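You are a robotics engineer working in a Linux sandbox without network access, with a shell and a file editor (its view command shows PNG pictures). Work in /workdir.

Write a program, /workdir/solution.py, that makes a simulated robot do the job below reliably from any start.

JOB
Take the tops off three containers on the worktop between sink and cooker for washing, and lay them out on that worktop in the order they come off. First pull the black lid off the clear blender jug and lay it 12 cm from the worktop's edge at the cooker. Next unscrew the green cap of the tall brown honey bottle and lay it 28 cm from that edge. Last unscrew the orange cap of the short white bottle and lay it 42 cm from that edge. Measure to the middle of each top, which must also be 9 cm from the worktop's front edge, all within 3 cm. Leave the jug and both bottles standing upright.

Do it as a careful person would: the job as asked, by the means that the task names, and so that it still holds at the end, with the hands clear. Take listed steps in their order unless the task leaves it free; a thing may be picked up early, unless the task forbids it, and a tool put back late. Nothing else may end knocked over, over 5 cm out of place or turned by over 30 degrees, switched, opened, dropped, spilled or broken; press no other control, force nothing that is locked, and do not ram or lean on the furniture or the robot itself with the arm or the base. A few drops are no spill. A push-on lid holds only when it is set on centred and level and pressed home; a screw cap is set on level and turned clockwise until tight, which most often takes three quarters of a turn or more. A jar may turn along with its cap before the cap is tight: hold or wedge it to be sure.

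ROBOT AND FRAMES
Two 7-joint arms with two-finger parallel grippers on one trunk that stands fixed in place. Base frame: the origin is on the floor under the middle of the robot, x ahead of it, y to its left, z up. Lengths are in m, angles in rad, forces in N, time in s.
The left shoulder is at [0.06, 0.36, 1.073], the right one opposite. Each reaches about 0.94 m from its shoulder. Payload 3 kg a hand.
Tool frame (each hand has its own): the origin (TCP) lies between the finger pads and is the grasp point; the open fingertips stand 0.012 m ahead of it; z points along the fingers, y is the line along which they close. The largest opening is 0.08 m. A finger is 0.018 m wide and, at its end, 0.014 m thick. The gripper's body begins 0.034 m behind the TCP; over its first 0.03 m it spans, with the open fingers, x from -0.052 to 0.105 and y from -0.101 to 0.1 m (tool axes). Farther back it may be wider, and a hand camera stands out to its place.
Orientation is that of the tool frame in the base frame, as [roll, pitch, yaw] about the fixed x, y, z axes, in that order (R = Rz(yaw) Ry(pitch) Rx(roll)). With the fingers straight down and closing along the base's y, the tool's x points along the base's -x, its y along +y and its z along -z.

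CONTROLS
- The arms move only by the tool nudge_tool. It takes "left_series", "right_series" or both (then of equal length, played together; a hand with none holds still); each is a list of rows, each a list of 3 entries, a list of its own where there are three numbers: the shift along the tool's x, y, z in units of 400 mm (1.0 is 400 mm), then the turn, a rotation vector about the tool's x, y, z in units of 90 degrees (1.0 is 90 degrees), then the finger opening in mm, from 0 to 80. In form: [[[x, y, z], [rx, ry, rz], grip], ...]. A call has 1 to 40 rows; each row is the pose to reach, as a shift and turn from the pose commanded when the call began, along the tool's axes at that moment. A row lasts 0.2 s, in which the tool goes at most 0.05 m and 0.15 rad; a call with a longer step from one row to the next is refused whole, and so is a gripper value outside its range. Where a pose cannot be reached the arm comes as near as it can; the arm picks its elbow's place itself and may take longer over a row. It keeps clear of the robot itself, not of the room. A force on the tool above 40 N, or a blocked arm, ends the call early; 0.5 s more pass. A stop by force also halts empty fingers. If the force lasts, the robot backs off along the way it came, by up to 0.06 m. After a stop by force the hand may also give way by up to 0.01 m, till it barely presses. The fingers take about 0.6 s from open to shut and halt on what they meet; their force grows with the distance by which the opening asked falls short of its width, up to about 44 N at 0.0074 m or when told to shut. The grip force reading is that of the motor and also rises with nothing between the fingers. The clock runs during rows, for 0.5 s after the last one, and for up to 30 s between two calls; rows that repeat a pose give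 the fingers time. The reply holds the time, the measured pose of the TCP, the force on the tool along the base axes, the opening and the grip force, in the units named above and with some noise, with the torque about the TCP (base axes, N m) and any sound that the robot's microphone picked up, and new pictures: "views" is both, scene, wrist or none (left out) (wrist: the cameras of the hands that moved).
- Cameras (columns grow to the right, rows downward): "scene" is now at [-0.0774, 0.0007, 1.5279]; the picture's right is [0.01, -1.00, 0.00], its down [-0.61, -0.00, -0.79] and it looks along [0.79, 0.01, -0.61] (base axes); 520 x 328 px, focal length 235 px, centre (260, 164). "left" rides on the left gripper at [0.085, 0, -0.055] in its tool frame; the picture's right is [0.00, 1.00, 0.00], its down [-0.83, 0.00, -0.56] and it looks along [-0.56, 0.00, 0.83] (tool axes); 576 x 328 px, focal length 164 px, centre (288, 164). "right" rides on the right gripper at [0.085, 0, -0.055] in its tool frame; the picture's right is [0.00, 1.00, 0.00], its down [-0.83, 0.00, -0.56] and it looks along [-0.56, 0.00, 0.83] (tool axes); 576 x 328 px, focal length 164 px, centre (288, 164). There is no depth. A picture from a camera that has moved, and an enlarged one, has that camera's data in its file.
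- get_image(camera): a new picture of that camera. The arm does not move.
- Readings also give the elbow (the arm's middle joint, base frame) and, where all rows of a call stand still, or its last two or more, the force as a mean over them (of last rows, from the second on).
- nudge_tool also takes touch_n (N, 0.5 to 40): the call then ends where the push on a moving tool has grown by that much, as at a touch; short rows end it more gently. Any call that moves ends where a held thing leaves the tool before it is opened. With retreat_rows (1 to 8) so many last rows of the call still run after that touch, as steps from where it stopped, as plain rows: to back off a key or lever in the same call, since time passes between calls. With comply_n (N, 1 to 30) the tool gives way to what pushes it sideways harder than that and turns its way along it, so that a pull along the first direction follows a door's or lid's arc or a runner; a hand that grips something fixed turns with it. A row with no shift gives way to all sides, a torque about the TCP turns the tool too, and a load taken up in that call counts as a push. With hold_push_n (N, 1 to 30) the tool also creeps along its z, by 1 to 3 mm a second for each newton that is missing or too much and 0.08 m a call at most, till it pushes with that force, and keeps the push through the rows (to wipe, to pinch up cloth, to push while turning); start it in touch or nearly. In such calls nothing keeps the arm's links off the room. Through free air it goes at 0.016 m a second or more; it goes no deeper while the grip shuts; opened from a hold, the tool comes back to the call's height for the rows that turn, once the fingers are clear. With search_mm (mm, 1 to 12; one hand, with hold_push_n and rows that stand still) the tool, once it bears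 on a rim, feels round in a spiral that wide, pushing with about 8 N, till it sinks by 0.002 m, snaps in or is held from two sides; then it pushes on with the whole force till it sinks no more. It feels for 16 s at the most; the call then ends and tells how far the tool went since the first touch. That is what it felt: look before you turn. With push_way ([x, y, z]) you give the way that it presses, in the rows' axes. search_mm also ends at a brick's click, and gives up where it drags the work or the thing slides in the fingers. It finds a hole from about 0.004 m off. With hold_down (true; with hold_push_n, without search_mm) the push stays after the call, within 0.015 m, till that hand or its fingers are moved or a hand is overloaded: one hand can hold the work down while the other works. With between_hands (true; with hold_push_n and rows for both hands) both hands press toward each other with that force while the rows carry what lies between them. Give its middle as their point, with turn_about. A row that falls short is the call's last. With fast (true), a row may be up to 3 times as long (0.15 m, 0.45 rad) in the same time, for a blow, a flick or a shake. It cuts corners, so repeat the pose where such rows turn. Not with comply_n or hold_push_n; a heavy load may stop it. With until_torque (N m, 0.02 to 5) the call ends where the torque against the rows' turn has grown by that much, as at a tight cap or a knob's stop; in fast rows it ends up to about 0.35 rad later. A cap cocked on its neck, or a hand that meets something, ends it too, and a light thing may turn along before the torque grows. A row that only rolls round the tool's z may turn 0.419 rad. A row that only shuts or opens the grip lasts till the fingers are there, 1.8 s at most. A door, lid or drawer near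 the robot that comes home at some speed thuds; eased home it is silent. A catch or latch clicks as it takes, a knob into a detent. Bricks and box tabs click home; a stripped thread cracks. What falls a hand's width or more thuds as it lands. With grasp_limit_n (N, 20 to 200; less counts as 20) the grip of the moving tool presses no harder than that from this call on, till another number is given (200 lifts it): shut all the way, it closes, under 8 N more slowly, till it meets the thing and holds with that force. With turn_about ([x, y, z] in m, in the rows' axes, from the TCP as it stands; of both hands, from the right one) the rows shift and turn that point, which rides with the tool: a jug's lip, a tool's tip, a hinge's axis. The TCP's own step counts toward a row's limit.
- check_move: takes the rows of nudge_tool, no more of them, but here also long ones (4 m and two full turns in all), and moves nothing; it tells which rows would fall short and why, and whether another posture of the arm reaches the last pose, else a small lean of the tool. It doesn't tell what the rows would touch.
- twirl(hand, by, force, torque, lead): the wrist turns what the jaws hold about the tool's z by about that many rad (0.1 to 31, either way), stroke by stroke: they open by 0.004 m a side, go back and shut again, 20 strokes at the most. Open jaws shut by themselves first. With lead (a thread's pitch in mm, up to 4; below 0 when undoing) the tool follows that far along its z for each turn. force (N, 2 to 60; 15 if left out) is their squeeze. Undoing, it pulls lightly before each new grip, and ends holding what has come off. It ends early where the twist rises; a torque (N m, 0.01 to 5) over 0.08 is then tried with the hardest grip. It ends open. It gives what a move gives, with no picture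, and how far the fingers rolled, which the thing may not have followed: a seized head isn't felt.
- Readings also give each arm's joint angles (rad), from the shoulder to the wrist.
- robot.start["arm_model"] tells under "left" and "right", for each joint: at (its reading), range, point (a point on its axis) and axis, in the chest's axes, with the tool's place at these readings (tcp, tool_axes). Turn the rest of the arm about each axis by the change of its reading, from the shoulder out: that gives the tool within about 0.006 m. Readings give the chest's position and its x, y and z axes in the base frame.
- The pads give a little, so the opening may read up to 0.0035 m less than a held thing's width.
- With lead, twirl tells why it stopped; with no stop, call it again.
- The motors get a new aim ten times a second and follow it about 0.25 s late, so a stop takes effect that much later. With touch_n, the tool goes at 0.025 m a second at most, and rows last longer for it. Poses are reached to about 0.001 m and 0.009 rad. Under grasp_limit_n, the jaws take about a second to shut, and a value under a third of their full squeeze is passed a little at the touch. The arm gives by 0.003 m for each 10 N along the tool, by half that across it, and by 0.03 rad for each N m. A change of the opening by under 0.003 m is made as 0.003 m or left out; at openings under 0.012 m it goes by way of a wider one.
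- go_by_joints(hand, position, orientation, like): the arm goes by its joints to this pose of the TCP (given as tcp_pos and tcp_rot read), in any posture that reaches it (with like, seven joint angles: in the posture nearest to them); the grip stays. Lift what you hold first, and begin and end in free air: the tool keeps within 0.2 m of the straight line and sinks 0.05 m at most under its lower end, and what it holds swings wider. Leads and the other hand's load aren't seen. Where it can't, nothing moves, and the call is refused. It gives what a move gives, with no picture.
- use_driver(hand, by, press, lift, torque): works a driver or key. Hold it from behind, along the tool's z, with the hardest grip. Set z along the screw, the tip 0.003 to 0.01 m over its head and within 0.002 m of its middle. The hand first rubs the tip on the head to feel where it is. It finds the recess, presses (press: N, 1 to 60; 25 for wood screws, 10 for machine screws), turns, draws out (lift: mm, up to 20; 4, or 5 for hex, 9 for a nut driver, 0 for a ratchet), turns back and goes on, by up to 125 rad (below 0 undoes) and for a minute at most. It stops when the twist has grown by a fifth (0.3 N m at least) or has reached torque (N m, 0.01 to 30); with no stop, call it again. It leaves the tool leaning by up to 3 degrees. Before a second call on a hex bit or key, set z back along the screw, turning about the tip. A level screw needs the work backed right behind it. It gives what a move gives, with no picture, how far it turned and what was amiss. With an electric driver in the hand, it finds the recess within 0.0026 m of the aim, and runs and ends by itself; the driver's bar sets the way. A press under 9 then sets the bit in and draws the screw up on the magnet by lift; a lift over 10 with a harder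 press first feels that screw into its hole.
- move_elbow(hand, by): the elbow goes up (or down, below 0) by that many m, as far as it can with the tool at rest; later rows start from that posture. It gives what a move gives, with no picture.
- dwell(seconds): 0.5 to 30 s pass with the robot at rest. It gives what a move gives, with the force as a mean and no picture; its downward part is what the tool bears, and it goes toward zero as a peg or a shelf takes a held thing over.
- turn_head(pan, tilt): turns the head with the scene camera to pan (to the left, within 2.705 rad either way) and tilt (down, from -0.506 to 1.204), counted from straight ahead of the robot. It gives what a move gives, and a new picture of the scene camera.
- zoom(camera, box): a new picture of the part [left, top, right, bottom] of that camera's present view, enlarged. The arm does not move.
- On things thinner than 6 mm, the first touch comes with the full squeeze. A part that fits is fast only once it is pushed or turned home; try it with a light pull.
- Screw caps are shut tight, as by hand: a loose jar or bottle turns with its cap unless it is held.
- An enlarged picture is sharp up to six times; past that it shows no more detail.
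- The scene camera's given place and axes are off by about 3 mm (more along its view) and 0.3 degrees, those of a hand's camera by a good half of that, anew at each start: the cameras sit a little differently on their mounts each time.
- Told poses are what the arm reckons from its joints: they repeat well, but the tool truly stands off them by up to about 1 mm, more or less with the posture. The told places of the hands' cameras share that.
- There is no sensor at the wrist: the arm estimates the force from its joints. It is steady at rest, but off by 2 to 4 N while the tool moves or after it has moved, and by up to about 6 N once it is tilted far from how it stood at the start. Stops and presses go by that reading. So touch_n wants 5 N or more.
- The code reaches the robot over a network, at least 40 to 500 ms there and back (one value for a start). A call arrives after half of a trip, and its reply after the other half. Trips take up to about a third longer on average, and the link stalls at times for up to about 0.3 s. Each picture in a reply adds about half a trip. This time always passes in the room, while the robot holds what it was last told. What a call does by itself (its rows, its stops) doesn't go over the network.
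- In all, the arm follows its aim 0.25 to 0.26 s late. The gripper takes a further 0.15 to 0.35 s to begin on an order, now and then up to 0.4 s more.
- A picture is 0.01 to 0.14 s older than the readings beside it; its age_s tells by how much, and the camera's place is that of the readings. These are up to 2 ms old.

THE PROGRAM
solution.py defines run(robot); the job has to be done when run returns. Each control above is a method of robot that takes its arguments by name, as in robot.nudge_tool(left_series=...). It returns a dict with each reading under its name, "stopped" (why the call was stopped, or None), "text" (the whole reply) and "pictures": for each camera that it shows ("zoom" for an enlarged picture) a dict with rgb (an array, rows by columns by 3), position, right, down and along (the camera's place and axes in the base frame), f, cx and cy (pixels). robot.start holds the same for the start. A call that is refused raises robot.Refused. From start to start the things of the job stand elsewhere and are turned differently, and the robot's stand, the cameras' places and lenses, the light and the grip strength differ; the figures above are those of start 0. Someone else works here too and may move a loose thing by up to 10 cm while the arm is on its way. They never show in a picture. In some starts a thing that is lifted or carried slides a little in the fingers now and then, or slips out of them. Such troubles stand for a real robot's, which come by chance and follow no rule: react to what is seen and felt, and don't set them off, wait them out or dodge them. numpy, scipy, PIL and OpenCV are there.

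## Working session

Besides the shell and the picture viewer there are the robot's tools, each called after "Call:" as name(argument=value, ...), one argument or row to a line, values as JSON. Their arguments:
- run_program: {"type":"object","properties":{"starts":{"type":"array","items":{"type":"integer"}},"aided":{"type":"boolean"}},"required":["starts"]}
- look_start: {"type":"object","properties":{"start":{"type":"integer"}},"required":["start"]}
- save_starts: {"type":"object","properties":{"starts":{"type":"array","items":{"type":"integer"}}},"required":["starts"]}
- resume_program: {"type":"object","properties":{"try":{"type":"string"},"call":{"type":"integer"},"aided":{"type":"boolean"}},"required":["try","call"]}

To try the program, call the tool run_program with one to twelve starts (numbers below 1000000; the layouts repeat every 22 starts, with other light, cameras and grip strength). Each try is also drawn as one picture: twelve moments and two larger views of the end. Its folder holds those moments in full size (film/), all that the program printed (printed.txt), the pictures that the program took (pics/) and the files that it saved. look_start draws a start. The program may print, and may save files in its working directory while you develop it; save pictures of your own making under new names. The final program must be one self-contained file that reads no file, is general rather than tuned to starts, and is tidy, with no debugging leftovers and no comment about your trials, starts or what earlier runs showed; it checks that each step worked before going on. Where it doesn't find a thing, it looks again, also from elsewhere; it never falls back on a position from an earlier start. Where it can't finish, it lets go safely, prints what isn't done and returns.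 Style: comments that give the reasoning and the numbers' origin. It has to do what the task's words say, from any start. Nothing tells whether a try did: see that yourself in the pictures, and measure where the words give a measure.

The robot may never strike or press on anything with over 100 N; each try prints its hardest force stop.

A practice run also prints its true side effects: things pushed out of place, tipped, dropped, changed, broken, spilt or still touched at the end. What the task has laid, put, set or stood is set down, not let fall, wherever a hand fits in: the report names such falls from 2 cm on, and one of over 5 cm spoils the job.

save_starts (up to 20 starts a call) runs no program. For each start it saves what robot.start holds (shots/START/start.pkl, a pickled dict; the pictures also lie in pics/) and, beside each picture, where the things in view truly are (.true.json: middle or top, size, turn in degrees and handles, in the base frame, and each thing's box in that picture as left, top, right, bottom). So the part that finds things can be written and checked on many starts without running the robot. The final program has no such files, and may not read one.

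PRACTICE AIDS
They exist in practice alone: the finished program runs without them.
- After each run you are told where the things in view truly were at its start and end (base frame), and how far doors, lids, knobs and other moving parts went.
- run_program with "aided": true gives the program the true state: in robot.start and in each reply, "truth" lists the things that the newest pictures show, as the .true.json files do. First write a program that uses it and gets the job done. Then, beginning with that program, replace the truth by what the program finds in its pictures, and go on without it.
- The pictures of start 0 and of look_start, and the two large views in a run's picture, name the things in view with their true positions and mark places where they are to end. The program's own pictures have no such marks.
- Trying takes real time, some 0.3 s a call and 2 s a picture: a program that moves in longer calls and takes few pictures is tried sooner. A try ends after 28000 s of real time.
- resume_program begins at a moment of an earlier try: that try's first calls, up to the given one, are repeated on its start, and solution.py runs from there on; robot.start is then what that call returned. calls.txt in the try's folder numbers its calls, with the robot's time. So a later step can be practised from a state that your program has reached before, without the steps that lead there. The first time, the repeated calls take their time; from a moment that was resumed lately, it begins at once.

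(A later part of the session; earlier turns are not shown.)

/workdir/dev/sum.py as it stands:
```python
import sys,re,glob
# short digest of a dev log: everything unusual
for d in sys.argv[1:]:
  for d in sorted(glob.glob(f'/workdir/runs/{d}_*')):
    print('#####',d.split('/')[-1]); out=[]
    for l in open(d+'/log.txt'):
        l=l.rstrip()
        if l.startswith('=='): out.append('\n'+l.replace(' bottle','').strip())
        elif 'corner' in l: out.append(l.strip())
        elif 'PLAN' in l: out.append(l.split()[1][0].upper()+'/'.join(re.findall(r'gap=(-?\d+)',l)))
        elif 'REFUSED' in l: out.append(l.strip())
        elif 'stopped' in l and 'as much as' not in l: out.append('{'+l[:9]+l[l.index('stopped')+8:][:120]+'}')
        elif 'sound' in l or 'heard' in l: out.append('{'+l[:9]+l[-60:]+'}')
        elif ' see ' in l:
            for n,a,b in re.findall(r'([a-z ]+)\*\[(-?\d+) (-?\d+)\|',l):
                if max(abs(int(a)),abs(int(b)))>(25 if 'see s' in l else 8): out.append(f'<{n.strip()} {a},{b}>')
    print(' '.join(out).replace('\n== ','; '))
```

Call:
run_program(
  starts=[0,1,2,3,5,6],
  aided=true,
)

```text
start 0: the program ran to its end; ended at 333 s after 189 calls; force stops 0; side effects: none; picture: runs/011_start0/film.png
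truly, at the start (base frame, m): blender lid middle [0.9, -0.024, 1.14], turned -105.0 degrees; sink worktop top [0.83, 0.07, 0.9], turned -90.0 degrees; honey bottle middle [0.699, 0.356, 1.006], turned 164.0 degrees; honey bottle cap middle [0.699, 0.356, 1.108], turned 164.0 degrees; sweetener bottle middle [0.827, 0.277, 0.958], turned 19.0 degrees; sweetener bottle cap middle [0.827, 0.277, 1.011], turned 19.0 degrees
truly, at the end (base frame, m): blender lid middle [0.713, -0.168, 0.918], turned -105.0 degrees; sink worktop top [0.83, 0.07, 0.9], turned -90.0 degrees; honey bottle middle [0.699, 0.357, 1.006], turned 165.0 degrees; honey bottle cap middle [0.714, -0.008, 0.908], turned -139.0 degrees; sweetener bottle middle [0.827, 0.277, 0.958], turned 19.0 degrees; sweetener bottle cap middle [0.712, 0.133, 0.908], turned 30.0 degrees; soap dispenser pump middle [1.109, 0.377, 1.058], slid to -0.0 (shut 0.0, open 0.013); blender jug middle [0.9, -0.051, 1.015], turned -90.0 degrees; front left burner knob middle [0.581, -0.38, 0.838], turned to 0.0 degrees (shut 0.0, open 160.0)
truly, parts that move: cutlery drawer slides from 0 (shut) to 390 (open) mm: 0 at the start, 0 to 0 on the way, 0 at the end; front left burner knob turns from 0 (shut) to 160 (open) degrees: 0 at the start, 0 to 0 on the way, 0 at the end; back left burner knob turns from 0 (shut) to 160 (open) degrees: 0 at the start, 0 to 0 on the way, 0 at the end; soap dispenser pump slides from 0 (shut) to 13 (open) mm: -0 at the start, -0 to -0 on the way, -0 at the end; utensil drawer slides from 0 (shut) to 390 (open) mm: 0 at the start, 0 to 0 on the way, 0 at the end; cold tap turns from 0 (shut) to 70 (open) degrees: 0 at the start, 0 to 0 on the way, 0 at the end

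start 1: the program ran to its end; ended at 304 s after 158 calls; force stops 0; side effects: none; picture: runs/011_start1/film.png
truly, at the start (base frame, m): blender lid middle [0.85, -0.205, 1.14], turned -105.0 degrees; sink worktop top [0.78, -0.03, 0.9], turned -90.0 degrees; honey bottle middle [0.881, 0.181, 1.006], turned 95.0 degrees; honey bottle cap middle [0.881, 0.181, 1.108], turned 95.0 degrees; sweetener bottle middle [0.703, 0.123, 0.958], turned -110.0 degrees; sweetener bottle cap middle [0.703, 0.123, 1.011], turned -110.0 degrees; blender jug middle [0.85, -0.232, 1.015], turned -90.0 degrees
truly, at the end (base frame, m): blender lid middle [0.665, -0.268, 0.918], turned -107.0 degrees; sink worktop top [0.78, -0.03, 0.9], turned -90.0 degrees; honey bottle middle [0.881, 0.181, 1.006], turned 94.0 degrees; honey bottle cap middle [0.663, -0.109, 0.908], turned 115.0 degrees; sweetener bottle middle [0.703, 0.123, 0.958], turned -110.0 degrees; sweetener bottle cap middle [0.663, 0.032, 0.908], turned 40.0 degrees
truly, parts that move: cutlery drawer slides from 0 (shut) to 390 (open) mm: 0 at the start, 0 to 0 on the way, 0 at the end; front left burner knob turns from 0 (shut) to 160 (open) degrees: 0 at the start, 0 to 0 on the way, 0 at the end; back left burner knob turns from 0 (shut) to 160 (open) degrees: 0 at the start, 0 to 0 on the way, 0 at the end; soap dispenser pump slides from 0 (shut) to 13 (open) mm: -0 at the start, -0 to -0 on the way, -0 at the end; cold tap turns from 0 (shut) to 70 (open) degrees: 0 at the start, 0 to 0 on the way, 0 at the end; hot tap turns from 0 (shut) to 70 (open) degrees: 0 at the start, 0 to 0 on the way, 0 at the end; utensil drawer slides from 0 (shut) to 390 (open) mm: 0 at the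 start, 0 to 0 on the way, 0 at the end

start 2: the program ran to its end; ended at 338 s after 189 calls; force stops 0; side effects: none; picture: runs/011_start2/film.png
truly, at the start (base frame, m): blender lid middle [0.8, -0.052, 1.14], turned -105.0 degrees; sink worktop top [0.73, 0.07, 0.9], turned -90.0 degrees; honey bottle middle [0.768, 0.111, 1.006], turned -94.0 degrees; honey bottle cap middle [0.768, 0.111, 1.108], turned -94.0 degrees; sweetener bottle middle [0.878, 0.308, 0.958], turned 35.0 degrees; sweetener bottle cap middle [0.878, 0.308, 1.011], turned 35.0 degrees; blender jug middle [0.8, -0.079, 1.015], turned -90.0 degrees
truly, at the end (base frame, m): blender lid middle [0.614, -0.164, 0.918], turned -105.0 degrees; sink worktop top [0.73, 0.07, 0.9], turned -90.0 degrees; honey bottle middle [0.768, 0.11, 1.006], turned -94.0 degrees; honey bottle cap middle [0.613, -0.005, 0.908], turned -75.0 degrees; sweetener bottle middle [0.878, 0.307, 0.958], turned 34.0 degrees; sweetener bottle cap middle [0.612, 0.135, 0.908], turned 68.0 degrees; soap dispenser pump middle [1.009, 0.378, 1.058], slid to -0.0 (shut 0.0, open 0.013); soap dispenser middle [1.015, 0.37, 0.968], turned -50.0 degrees; sponge middle [1.073, 0.53, 1.133]; travel cup lid middle [1.01, 0.033, 1.014], turned -90.0 degrees; scourer middle [1.04, 0.285, 0.915]; cold tap middle [1.025, 0.52, 0.955], turned to 0.0 degrees (shut 0.0, open 70.0); blender jug middle [0.8, -0.079, 1.015], turned -90.0 degrees; travel cup middle [1.01, 0.033, 0.954], turned -90.0 degrees; front left burner knob middle [0.481, -0.38, 0.838], turned to 0.0 degrees (shut 0.0, open 160.0)
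truly, parts that move: cutlery drawer slides from 0 (shut) to 390 (open) mm: 0 at the start, 0 to 0 on the way, 0 at the end; front left burner knob turns from 0 (shut) to 160 (open) degrees: 0 at the start, 0 to 0 on the way, 0 at the end; back left burner knob turns from 0 (shut) to 160 (open) degrees: 0 at the start, 0 to 0 on the way, 0 at the end; soap dispenser pump slides from 0 (shut) to 13 (open) mm: -0 at the start, -0 to -0 on the way, -0 at the end; utensil drawer slides from 0 (shut) to 390 (open) mm: 0 at the start, 0 to 0 on the way, 0 at the end; cold tap turns from 0 (shut) to 70 (open) degrees: 0 at the start, 0 to 0 on the way, 0 at the end; hot tap turns from 0 (shut) to 70 (open) degrees: 0 at the start, 0 to 0 on the way, 0 at the end

start 3: the program ran to its end; ended at 302 s after 160 calls; force stops 0; side effects: none; picture: runs/011_start3/film.png
truly, at the start (base frame, m): blender lid middle [0.8, -0.132, 1.14], turned -105.0 degrees; sink worktop top [0.73, 0.02, 0.9], turned -90.0 degrees; honey bottle middle [0.599, 0.264, 1.006], turned -126.0 degrees; honey bottle cap middle [0.599, 0.264, 1.108], turned -126.0 degrees; sweetener bottle middle [0.845, 0.103, 0.958], turned 179.0 degrees; sweetener bottle cap middle [0.845, 0.103, 1.011], turned 179.0 degrees
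truly, at the end (base frame, m): blender lid middle [0.611, -0.216, 0.918], turned -105.0 degrees; sink worktop top [0.73, 0.02, 0.9], turned -90.0 degrees; honey bottle middle [0.599, 0.263, 1.006], turned -126.0 degrees; honey bottle cap middle [0.61, -0.058, 0.908], turned -122.0 degrees; sweetener bottle middle [0.844, 0.103, 0.958], turned 172.0 degrees; sweetener bottle cap middle [0.611, 0.083, 0.908], turned -77.0 degrees; blender jug middle [0.8, -0.159, 1.015], turned -90.0 degrees; travel cup lid middle [1.01, -0.047, 1.014], turned -90.0 degrees; soap dispenser pump middle [1.009, 0.328, 1.058], slid to -0.0 (shut 0.0, open 0.013); travel cup middle [1.01, -0.047, 0.954], turned -90.0 degrees; front left burner knob middle [0.481, -0.43, 0.838], turned to 0.0 degrees (shut 0.0, open 160.0)
truly, parts that move: cutlery drawer slides from 0 (shut) to 390 (open) mm: 0 at the start, 0 to 0 on the way, 0 at the end; front left burner knob turns from 0 (shut) to 160 (open) degrees: 0 at the start, 0 to 0 on the way, 0 at the end; back left burner knob turns from 0 (shut) to 160 (open) degrees: 0 at the start, 0 to 0 on the way, 0 at the end; soap dispenser pump slides from 0 (shut) to 13 (open) mm: -0 at the start, -0 to -0 on the way, -0 at the end; utensil drawer slides from 0 (shut) to 390 (open) mm: 0 at the start, 0 to 0 on the way, 0 at the end; cold tap turns from 0 (shut) to 70 (open) degrees: 0 at the start, 0 to 0 on the way, 0 at the end

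start 5: the program ran to its end; ended at 406 s after 190 calls; force stops 0; side effects: none; picture: runs/011_start5/film.png
truly, at the start (base frame, m): blender lid middle [0.9, -0.21, 1.14], turned -105.0 degrees; sink worktop top [0.83, -0.03, 0.9], turned -90.0 degrees; honey bottle middle [0.803, -0.078, 1.006], turned -110.0 degrees; honey bottle cap middle [0.803, -0.078, 1.108], turned -110.0 degrees; sweetener bottle middle [0.755, 0.094, 0.958], turned 3.0 degrees; sweetener bottle cap middle [0.755, 0.094, 1.011], turned 3.0 degrees
truly, at the end (base frame, m): blender lid middle [0.71, -0.267, 0.918], turned -105.0 degrees; sink worktop top [0.83, -0.03, 0.9], turned -90.0 degrees; honey bottle middle [0.803, -0.078, 1.006], turned -110.0 degrees; honey bottle cap middle [0.712, -0.106, 0.908], turned -95.0 degrees; sweetener bottle middle [0.755, 0.094, 0.958], turned 3.0 degrees; sweetener bottle cap middle [0.712, 0.033, 0.908], turned 36.0 degrees
truly, parts that move: front left burner knob turns from 0 (shut) to 160 (open) degrees: 0 at the start, 0 to 0 on the way, 0 at the end; cutlery drawer slides from 0 (shut) to 390 (open) mm: 0 at the start, 0 to 0 on the way, 0 at the end; back left burner knob turns from 0 (shut) to 160 (open) degrees: 0 at the start, 0 to 0 on the way, 0 at the end; soap dispenser pump slides from 0 (shut) to 13 (open) mm: -0 at the start, -0 to -0 on the way, -0 at the end; utensil drawer slides from 0 (shut) to 390 (open) mm: 0 at the start, 0 to 0 on the way, 0 at the end

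start 6: the program ran to its end; ended at 283 s after 158 calls; force stops 0; side effects: none; picture: runs/011_start6/film.png
truly, at the start (base frame, m): blender lid middle [0.85, -0.107, 1.14], turned -105.0 degrees; sink worktop top [0.78, 0.07, 0.9], turned -90.0 degrees; honey bottle middle [0.913, 0.152, 1.006], turned 129.0 degrees; honey bottle cap middle [0.913, 0.152, 1.108], turned 130.0 degrees; sweetener bottle middle [0.755, 0.245, 0.958], turned -77.0 degrees; sweetener bottle cap middle [0.755, 0.245, 1.011], turned -77.0 degrees
truly, at the end (base frame, m): blender lid middle [0.665, -0.167, 0.918], turned -105.0 degrees; sink worktop top [0.78, 0.07, 0.9], turned -90.0 degrees; honey bottle middle [0.913, 0.153, 1.006], turned 129.0 degrees; honey bottle cap middle [0.665, -0.009, 0.908], turned 142.0 degrees; sweetener bottle middle [0.754, 0.247, 0.958], turned -76.0 degrees; sweetener bottle cap middle [0.664, 0.132, 0.908], turned -74.0 degrees; front left burner knob middle [0.531, -0.38, 0.838], turned to 0.0 degrees (shut 0.0, open 160.0); blender jug middle [0.85, -0.134, 1.015], turned -90.0 degrees
truly, parts that move: front left burner knob turns from 0 (shut) to 160 (open) degrees: 0 at the start, 0 to 0 on the way, 0 at the end; cutlery drawer slides from 0 (shut) to 390 (open) mm: 0 at the start, 0 to 0 on the way, 0 at the end; back left burner knob turns from 0 (shut) to 160 (open) degrees: 0 at the start, 0 to 0 on the way, 0 at the end; soap dispenser pump slides from 0 (shut) to 13 (open) mm: -0 at the start, -0 to -0 on the way, -0 at the end; cold tap turns from 0 (shut) to 70 (open) degrees: 0 at the start, 0 to 0 on the way, 0 at the end; utensil drawer slides from 0 (shut) to 390 (open) mm: 0 at the start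, 0 to 0 on the way, 0 at the end
```

```bash
cd /workdir && python dev/sum.py 011
```

```text
##### 011_start0
corner 0.6222 -0.2886 2 1 ; carry jug C18 O19/-439 O23/26 ; carry honey C40 O40/31 ; unscrew honey ; lay_cap honey L28 ; carry open honey C40 O-2513/-1166 O15/30 ; carry white C20 O15/30 ; unscrew white ; lay_cap white L28 ; carry open white C19
##### 011_start1
corner 0.5735 -0.3881 3 2 ; carry jug C17 O-6540/-972 O22/27 ; carry honey C40 O35/31 ; unscrew honey ; lay_cap honey L28 ; carry open honey C40 O17/15 ; unscrew white ; lay_cap white L25
##### 011_start2
corner 0.5223 -0.2846 2 5 <honey bottle 6,10> <white bottle 7,12> ; carry jug C17 O-781/29 O40/28 ; carry honey C34 O40/28 ; unscrew honey ; lay_cap honey L28 ; carry open honey C38 O-6833/-6170 O40/15 ; carry white C40 O40/15 ; unscrew white ; lay_cap white L30 ; carry open white C40
##### 011_start3
corner 0.5201 -0.3372 0 3 ; carry jug C17 O40/27 ; unscrew honey ; lay_cap honey L28 O-6662/10 O30/15 ; carry white C40 O22/15 ; unscrew white ; lay_cap white L30 ; carry open white C40
##### 011_start5
corner 0.6218 -0.3866 2 3 ; carry jug C18 O-6375/-35 O22/26 ; carry honey C40 O40/30 ; unscrew honey ; lay_cap honey L28 ; carry open honey C40 O-8/15 O40/15 ; carry white C40 O40/15 ; unscrew white ; lay_cap white L30 ; carry open white C30
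##### 011_start6
corner 0.5747 -0.2873 5 3 ; carry jug C17 O-7167/-1148 O23/26 ; carry honey C40 O40/29 ; unscrew honey ; lay_cap honey L28 ; carry open honey C40 O40/15 ; unscrew white ; lay_cap white L30
```

Call:
run_program(
  starts=[7,8,9,10,11,12,13,14],
  aided=true,
)

```text
start 7: the program ran to its end; ended at 344 s after 200 calls; force stops 0; side effects: none; picture: runs/012_start7/film.png
truly, at the start (base frame, m): blender lid middle [0.9, -0.101, 1.14], turned -105.0 degrees; sink worktop top [0.83, 0.02, 0.9], turned -90.0 degrees; honey bottle middle [0.782, 0.166, 1.006], turned 45.0 degrees; honey bottle cap middle [0.782, 0.166, 1.108], turned 45.0 degrees; sweetener bottle middle [0.825, 0.302, 0.958], turned -60.0 degrees; sweetener bottle cap middle [0.825, 0.302, 1.011], turned -60.0 degrees
truly, at the end (base frame, m): blender lid middle [0.712, -0.218, 0.918], turned -105.0 degrees; sink worktop top [0.83, 0.02, 0.9], turned -90.0 degrees; honey bottle middle [0.782, 0.167, 1.006], turned 44.0 degrees; honey bottle cap middle [0.711, -0.058, 0.908], turned 99.0 degrees; sweetener bottle middle [0.825, 0.301, 0.958], turned -60.0 degrees; sweetener bottle cap middle [0.709, 0.082, 0.908], turned 86.0 degrees; soap dispenser pump middle [1.109, 0.327, 1.058], slid to -0.0 (shut 0.0, open 0.013); blender jug middle [0.9, -0.128, 1.015], turned -90.0 degrees; front left burner knob middle [0.581, -0.43, 0.838], turned to 0.0 degrees (shut 0.0, open 160.0)
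truly, parts that move: hood low speed key slides from 0 (shut) to 2 (open) mm: -0 at the start, -0 to -0 on the way, -0 at the end; cutlery drawer slides from 0 (shut) to 390 (open) mm: 0 at the start, 0 to 0 on the way, 0 at the end; front left burner knob turns from 0 (shut) to 160 (open) degrees: 0 at the start, 0 to 0 on the way, 0 at the end; back left burner knob turns from 0 (shut) to 160 (open) degrees: 0 at the start, 0 to 0 on the way, 0 at the end; soap dispenser pump slides from 0 (shut) to 13 (open) mm: -0 at the start, -0 to -0 on the way, -0 at the end; utensil drawer slides from 0 (shut) to 390 (open) mm: 0 at the start, 0 to 0 on the way, 0 at the end; cold tap turns from 0 (shut) to 70 (open) degrees: 0 at the start, 0 to 0 on the way, 0 at the end

start 8: the program ran to its end; ended at 346 s after 191 calls; force stops 0; side effects: none; picture: runs/012_start8/film.png
truly, at the start (base frame, m): blender lid middle [0.85, -0.175, 1.14], turned -105.0 degrees; sink worktop top [0.78, -0.03, 0.9], turned -90.0 degrees; honey bottle middle [0.896, -0.044, 1.006], turned -20.0 degrees; honey bottle cap middle [0.896, -0.044, 1.108], turned -20.0 degrees; sweetener bottle middle [0.939, 0.285, 0.958], turned 7.0 degrees; sweetener bottle cap middle [0.939, 0.285, 1.011], turned 7.0 degrees
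truly, at the end (base frame, m): blender lid middle [0.665, -0.268, 0.918], turned -105.0 degrees; sink worktop top [0.78, -0.03, 0.9], turned -90.0 degrees; honey bottle middle [0.896, -0.048, 1.006], turned -19.0 degrees; honey bottle cap middle [0.663, -0.108, 0.908], turned 30.0 degrees; sweetener bottle middle [0.939, 0.285, 0.958], turned 7.0 degrees; sweetener bottle cap middle [0.663, 0.032, 0.908], turned -37.0 degrees; soap dispenser pump middle [1.059, 0.278, 1.058], slid to -0.0 (shut 0.0, open 0.013); sponge middle [1.123, 0.43, 1.133]; soap dispenser middle [1.065, 0.27, 0.968], turned -50.0 degrees; cold tap middle [1.075, 0.42, 0.955], turned to 0.0 degrees (shut 0.0, open 70.0); scourer middle [1.09, 0.185, 0.915]
truly, parts that move: cutlery drawer slides from 0 (shut) to 390 (open) mm: 0 at the start, 0 to 0 on the way, 0 at the end; front left burner knob turns from 0 (shut) to 160 (open) degrees: 0 at the start, 0 to 0 on the way, 0 at the end; back left burner knob turns from 0 (shut) to 160 (open) degrees: 0 at the start, 0 to 0 on the way, 0 at the end; soap dispenser pump slides from 0 (shut) to 13 (open) mm: -0 at the start, -0 to -0 on the way, -0 at the end; utensil drawer slides from 0 (shut) to 390 (open) mm: 0 at the start, 0 to 0 on the way, 0 at the end; cold tap turns from 0 (shut) to 70 (open) degrees: 0 at the start, 0 to 0 on the way, 0 at the end; hot tap turns from 0 (shut) to 70 (open) degrees: 0 at the start, 0 to 0 on the way, 0 at the end

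start 9: the program ran to its end; ended at 280 s after 158 calls; force stops 0; side effects: none; picture: runs/012_start9/film.png
truly, at the start (base frame, m): blender lid middle [0.8, -0.093, 1.14], turned -105.0 degrees; sink worktop top [0.73, 0.02, 0.9], turned -90.0 degrees; honey bottle middle [0.827, 0.033, 1.006], turned -14.0 degrees; honey bottle cap middle [0.827, 0.033, 1.108], turned -14.0 degrees; sweetener bottle middle [0.615, 0.298, 0.958], turned 22.0 degrees; sweetener bottle cap middle [0.615, 0.298, 1.011], turned 22.0 degrees; blender jug middle [0.8, -0.12, 1.015], turned -90.0 degrees
truly, at the end (base frame, m): blender lid middle [0.613, -0.218, 0.918], turned -105.0 degrees; sink worktop top [0.73, 0.02, 0.9], turned -90.0 degrees; honey bottle middle [0.826, 0.033, 1.006], turned -18.0 degrees; honey bottle cap middle [0.61, -0.059, 0.908], turned 11.0 degrees; sweetener bottle middle [0.614, 0.299, 0.958], turned 22.0 degrees; sweetener bottle cap middle [0.611, 0.081, 0.908], turned -9.0 degrees; blender jug middle [0.8, -0.12, 1.015], turned -90.0 degrees; front left burner knob middle [0.481, -0.43, 0.838], turned to 0.0 degrees (shut 0.0, open 160.0)
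truly, parts that move: cutlery drawer slides from 0 (shut) to 390 (open) mm: 0 at the start, 0 to 0 on the way, 0 at the end; front left burner knob turns from 0 (shut) to 160 (open) degrees: 0 at the start, 0 to 0 on the way, 0 at the end; back left burner knob turns from 0 (shut) to 160 (open) degrees: 0 at the start, 0 to 0 on the way, 0 at the end; oven knob turns from 0 (shut) to 200 (open) degrees: 0 at the start, 0 to 0 on the way, 0 at the end; soap dispenser pump slides from 0 (shut) to 13 (open) mm: -0 at the start, -0 to -0 on the way, -0 at the end; utensil drawer slides from 0 (shut) to 390 (open) mm: 0 at the start, 0 to 0 on the way, 0 at the end; cold tap turns from 0 (shut) to 70 (open) degrees: 0 at the start, 0 to 0 on the way, 0 at the end

start 10: the program ran to its end; ended at 374 s after 191 calls; force stops 0; side effects: none; picture: runs/012_start10/film.png
truly, at the start (base frame, m): blender lid middle [0.85, -0.139, 1.14], turned -105.0 degrees; sink worktop top [0.78, 0.02, 0.9], turned -90.0 degrees; honey bottle middle [0.96, 0.257, 1.006], turned 54.0 degrees; honey bottle cap middle [0.96, 0.257, 1.108], turned 54.0 degrees; sweetener bottle middle [0.869, 0.012, 0.958], turned -109.0 degrees; sweetener bottle cap middle [0.869, 0.012, 1.011], turned -109.0 degrees; blender jug middle [0.85, -0.166, 1.015], turned -90.0 degrees
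truly, at the end (base frame, m): blender lid middle [0.662, -0.217, 0.918], turned -105.0 degrees; sink worktop top [0.78, 0.02, 0.9], turned -90.0 degrees; honey bottle middle [0.96, 0.258, 1.006], turned 54.0 degrees; honey bottle cap middle [0.66, -0.059, 0.908], turned 60.0 degrees; sweetener bottle middle [0.869, 0.012, 0.958], turned -110.0 degrees; sweetener bottle cap middle [0.66, 0.081, 0.908], turned -68.0 degrees; blender jug middle [0.85, -0.166, 1.015], turned -90.0 degrees; travel cup lid middle [1.06, -0.054, 1.014], turned -90.0 degrees; travel cup middle [1.06, -0.054, 0.954], turned -90.0 degrees; soap dispenser pump middle [1.059, 0.328, 1.058], slid to -0.0 (shut 0.0, open 0.013); front left burner knob middle [0.531, -0.43, 0.838], turned to 0.0 degrees (shut 0.0, open 160.0); wooden block middle [1.036, -0.194, 0.987], turned -75.0 degrees
truly, parts that move: cutlery drawer slides from 0 (shut) to 390 (open) mm: 0 at the start, 0 to 0 on the way, 0 at the end; front left burner knob turns from 0 (shut) to 160 (open) degrees: 0 at the start, 0 to 0 on the way, 0 at the end; back left burner knob turns from 0 (shut) to 160 (open) degrees: 0 at the start, 0 to 0 on the way, 0 at the end; soap dispenser pump slides from 0 (shut) to 13 (open) mm: -0 at the start, -0 to -0 on the way, -0 at the end; cold tap turns from 0 (shut) to 70 (open) degrees: 0 at the start, 0 to 0 on the way, 0 at the end; hot tap turns from 0 (shut) to 70 (open) degrees: 0 at the start, 0 to 0 on the way, 0 at the end; utensil drawer slides from 0 (shut) to 390 (open) mm: 0 at the start, 0 to 0 on the way, 0 at the end

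start 11: the program ran to its end; ended at 360 s after 196 calls; force stops 0; side effects: none; picture: runs/012_start11/film.png
truly, at the start (base frame, m): blender lid middle [0.9, -0.096, 1.14], turned -105.0 degrees; sink worktop top [0.83, 0.02, 0.9], turned -90.0 degrees; honey bottle middle [0.955, 0.224, 1.006], turned 176.0 degrees; honey bottle cap middle [0.955, 0.224, 1.108], turned 176.0 degrees; sweetener bottle middle [0.645, 0.18, 0.958], turned -96.0 degrees; sweetener bottle cap middle [0.645, 0.18, 1.011], turned -96.0 degrees
truly, at the end (base frame, m): blender lid middle [0.71, -0.214, 0.918], turned -105.0 degrees; sink worktop top [0.83, 0.02, 0.9], turned -90.0 degrees; honey bottle middle [0.955, 0.224, 1.006], turned 176.0 degrees; honey bottle cap middle [0.712, -0.052, 0.908], turned -48.0 degrees; sweetener bottle middle [0.644, 0.18, 0.958], turned -92.0 degrees; sweetener bottle cap middle [0.712, 0.088, 0.908], turned -156.0 degrees; front left burner knob middle [0.581, -0.43, 0.838], turned to 0.0 degrees (shut 0.0, open 160.0)
truly, parts that move: cutlery drawer slides from 0 (shut) to 390 (open) mm: 0 at the start, 0 to 0 on the way, 0 at the end; front left burner knob turns from 0 (shut) to 160 (open) degrees: 0 at the start, 0 to 0 on the way, 0 at the end; back left burner knob turns from 0 (shut) to 160 (open) degrees: 0 at the start, 0 to 0 on the way, 0 at the end; soap dispenser pump slides from 0 (shut) to 13 (open) mm: -0 at the start, -0 to -0 on the way, -0 at the end; cold tap turns from 0 (shut) to 70 (open) degrees: 0 at the start, 0 to 0 on the way, 0 at the end; hot tap turns from 0 (shut) to 70 (open) degrees: 0 at the start, 0 to 0 on the way, 0 at the end; utensil drawer slides from 0 (shut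) to 390 (open) mm: 0 at the start, 0 to 0 on the way, 0 at the end

start 12: the program ran to its end; ended at 331 s after 176 calls; force stops 0; side effects: none; picture: runs/012_start12/film.png
truly, at the start (base frame, m): blender lid middle [0.85, -0.148, 1.14], turned -105.0 degrees; sink worktop top [0.78, 0.02, 0.9], turned -90.0 degrees; honey bottle middle [0.914, 0.008, 1.006], turned -120.0 degrees; honey bottle cap middle [0.914, 0.008, 1.108], turned -120.0 degrees; sweetener bottle middle [0.702, 0.256, 0.958], turned -38.0 degrees; sweetener bottle cap middle [0.702, 0.256, 1.011], turned -38.0 degrees
truly, at the end (base frame, m): blender lid middle [0.663, -0.217, 0.918], turned -105.0 degrees; sink worktop top [0.78, 0.02, 0.9], turned -90.0 degrees; honey bottle middle [0.914, 0.008, 1.006], turned -114.0 degrees; honey bottle cap middle [0.661, -0.056, 0.908], turned -90.0 degrees; sweetener bottle middle [0.701, 0.257, 0.958], turned -37.0 degrees; sweetener bottle cap middle [0.655, 0.089, 0.908], turned -92.0 degrees; blender jug middle [0.85, -0.175, 1.015], turned -90.0 degrees; front left burner knob middle [0.531, -0.43, 0.838], turned to 0.0 degrees (shut 0.0, open 160.0)
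truly, parts that move: cutlery drawer slides from 0 (shut) to 390 (open) mm: 0 at the start, 0 to 0 on the way, 0 at the end; front left burner knob turns from 0 (shut) to 160 (open) degrees: 0 at the start, 0 to 0 on the way, 0 at the end; back left burner knob turns from 0 (shut) to 160 (open) degrees: 0 at the start, 0 to 0 on the way, 0 at the end; soap dispenser pump slides from 0 (shut) to 13 (open) mm: -0 at the start, -0 to -0 on the way, -0 at the end; utensil drawer slides from 0 (shut) to 390 (open) mm: 0 at the start, 0 to 0 on the way, 0 at the end; cold tap turns from 0 (shut) to 70 (open) degrees: 0 at the start, 0 to 0 on the way, 0 at the end

start 13: the program ran to its end; ended at 324 s after 161 calls; force stops 1, the hardest at 40 N; side effects: none; picture: runs/012_start13/film.png
truly, at the start (base frame, m): blender lid middle [0.874, -0.19, 1.14], turned -105.0 degrees; sink worktop top [0.78, 0.02, 0.9], turned -90.0 degrees; honey bottle middle [0.935, 0.178, 1.006], turned 125.0 degrees; honey bottle cap middle [0.935, 0.178, 1.108], turned 125.0 degrees; sweetener bottle middle [0.735, 0.212, 0.958], turned -120.0 degrees; sweetener bottle cap middle [0.735, 0.212, 1.011], turned -120.0 degrees; blender jug middle [0.874, -0.217, 1.015], turned -90.0 degrees
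truly, at the end (base frame, m): blender lid middle [0.662, -0.219, 0.918], turned -105.0 degrees; sink worktop top [0.78, 0.02, 0.9], turned -90.0 degrees; honey bottle middle [0.935, 0.179, 1.006], turned 126.0 degrees; honey bottle cap middle [0.661, -0.058, 0.908], turned 80.0 degrees; sweetener bottle middle [0.735, 0.21, 0.958], turned -121.0 degrees; sweetener bottle cap middle [0.66, 0.081, 0.908], turned 159.0 degrees; front left burner knob middle [0.531, -0.43, 0.838], turned to 0.0 degrees (shut 0.0, open 160.0)
truly, parts that move: front left burner knob turns from 0 (shut) to 160 (open) degrees: 0 at the start, 0 to 0 on the way, 0 at the end; cutlery drawer slides from 0 (shut) to 390 (open) mm: 0 at the start, 0 to 0 on the way, 0 at the end; back left burner knob turns from 0 (shut) to 160 (open) degrees: 0 at the start, 0 to 0 on the way, 0 at the end; soap dispenser pump slides from 0 (shut) to 13 (open) mm: -0 at the start, -0 to -0 on the way, -0 at the end; cold tap turns from 0 (shut) to 70 (open) degrees: 0 at the start, 0 to 0 on the way, 0 at the end; utensil drawer slides from 0 (shut) to 390 (open) mm: 0 at the start, 0 to 0 on the way, 0 at the end

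start 14: the program ran to its end; ended at 327 s after 192 calls; force stops 0; side effects: none; picture: runs/012_start14/film.png
truly, at the start (base frame, m): blender lid middle [0.85, -0.113, 1.14], turned -105.0 degrees; sink worktop top [0.78, 0.07, 0.9], turned -90.0 degrees; honey bottle middle [0.751, 0.27, 1.006], turned 95.0 degrees; honey bottle cap middle [0.751, 0.27, 1.108], turned 95.0 degrees; sweetener bottle middle [0.644, 0.223, 0.958], turned 77.0 degrees; sweetener bottle cap middle [0.644, 0.223, 1.011], turned 77.0 degrees
truly, at the end (base frame, m): blender lid middle [0.655, -0.167, 0.918], turned -100.0 degrees; sink worktop top [0.78, 0.07, 0.9], turned -90.0 degrees; honey bottle middle [0.752, 0.27, 1.006], turned 94.0 degrees; honey bottle cap middle [0.659, -0.008, 0.908], turned 83.0 degrees; sweetener bottle middle [0.642, 0.221, 0.958], turned 82.0 degrees; sweetener bottle cap middle [0.658, 0.133, 0.908], turned 59.0 degrees; front left burner knob middle [0.531, -0.38, 0.838], turned to 0.0 degrees (shut 0.0, open 160.0)
truly, parts that move: front left burner knob turns from 0 (shut) to 160 (open) degrees: 0 at the start, 0 to 0 on the way, 0 at the end; cutlery drawer slides from 0 (shut) to 390 (open) mm: 0 at the start, 0 to 0 on the way, 0 at the end; back left burner knob turns from 0 (shut) to 160 (open) degrees: 0 at the start, 0 to 0 on the way, 0 at the end; soap dispenser pump slides from 0 (shut) to 13 (open) mm: -0 at the start, -0 to -0 on the way, -0 at the end; cold tap turns from 0 (shut) to 70 (open) degrees: 0 at the start, 0 to 0 on the way, 0 at the end; utensil drawer slides from 0 (shut) to 390 (open) mm: 0 at the start, 0 to 0 on the way, 0 at the end
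```

```bash
cd /workdir && python dev/sum.py 012
```

```text
##### 012_start10
corner 0.5704 -0.3378 0 2 ; carry jug C17 ; carry jug C17 O-8337/-4737 O24/26 ; carry honey C37 O40/31 ; unscrew honey ; lay_cap honey L28 ; carry open honey C40 O-6419/-28 O40/15 ; carry white C37 O40/15 ; unscrew white ; lay_cap white L30 ; carry open white C28
##### 012_start11
corner 0.6223 -0.3323 2 8 <see r jug 8,9> <white bottle 2,19> ; carry jug C18 <honey bottle 0,11> ; carry jug C18 <honey bottle 0,10> <honey bottle 2,13> O-8420/-3987 O8/10 ; carry honey C40 O-8723/-3702 O15/11 ; carry honey C40 O15/10 O15/10 ; unscrew honey ; lay_cap honey L28 ; carry open honey C39 O-13/31 O40/15 ; carry white C40 O40/15 ; unscrew white ; lay_cap white L30 ; carry open white C40
##### 012_start12
corner 0.5727 -0.3377 3 2 <white bottle 6,9> ; carry jug C17 O-7370/-53 O24/26 ; carry honey C15 O40/29 ; unscrew honey ; lay_cap honey L28 <lid -1,12> ; carry open honey C11 ; carry open honey C12 O40/15 ; unscrew white ; lay_cap white L30 ; carry orange cap C15
##### 012_start13
corner 0.5703 -0.3385 0 1 ; carry jug C17 O-7050/-2244 O24/26 ; carry honey C40 O40/30 ; unscrew honey ; lay_cap honey L28 { 186.3 l in row 1 (left hand): the force on the tool passed its limit at 40 N (the readings are from after the stop); the command} <lid 10,10> ; carry open honey C40 ; carry open honey C40 O40/15 ; unscrew white ; lay_cap white L30
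##### 012_start14
corner 0.5693 -0.2860 -1 4 ; carry jug C17 O20/-38 O12/28 ; carry honey C40 O17/28 ; unscrew honey ; lay_cap honey L28 ; carry open honey C40 O-18/15 O15/27 ; carry white C40 O15/28 ; unscrew white ; lay_cap white L30 ; carry open white C40
##### 012_start7
corner 0.6205 -0.3383 0 2 ; carry jug C18 O-13/29 O24/27 ; carry honey C40 O40/29 ; unscrew honey ; lay_cap honey L28 ; carry open honey C40 ; let_go left R40 ; carry open honey C40 O-2126/-1490 O17/25 ; carry white C27 O18/25 ; unscrew white ; lay_cap white L24 ; carry open white C27
##### 012_start8
corner 0.5724 -0.3878 2 2 ; carry jug C17 O-7200/-34 O24/26 ; carry honey C2 C14 O40/31 ; unscrew honey ; lay_cap honey L28 <lid 4,-12> ; carry open honey C9 O-8469/-11842 O40/15 ; carry white C40 O40/15 ; unscrew white ; lay_cap white L30 ; carry open white C40
##### 012_start9
corner 0.5203 -0.3391 0 1 ; carry jug C17 O-6137/-58 O40/25 ; carry honey C20 O40/28 ; unscrew honey ; lay_cap honey L28 ; carry open honey C14 O40/15 ; unscrew white ; lay_cap white L30 <lid 6,32>
```

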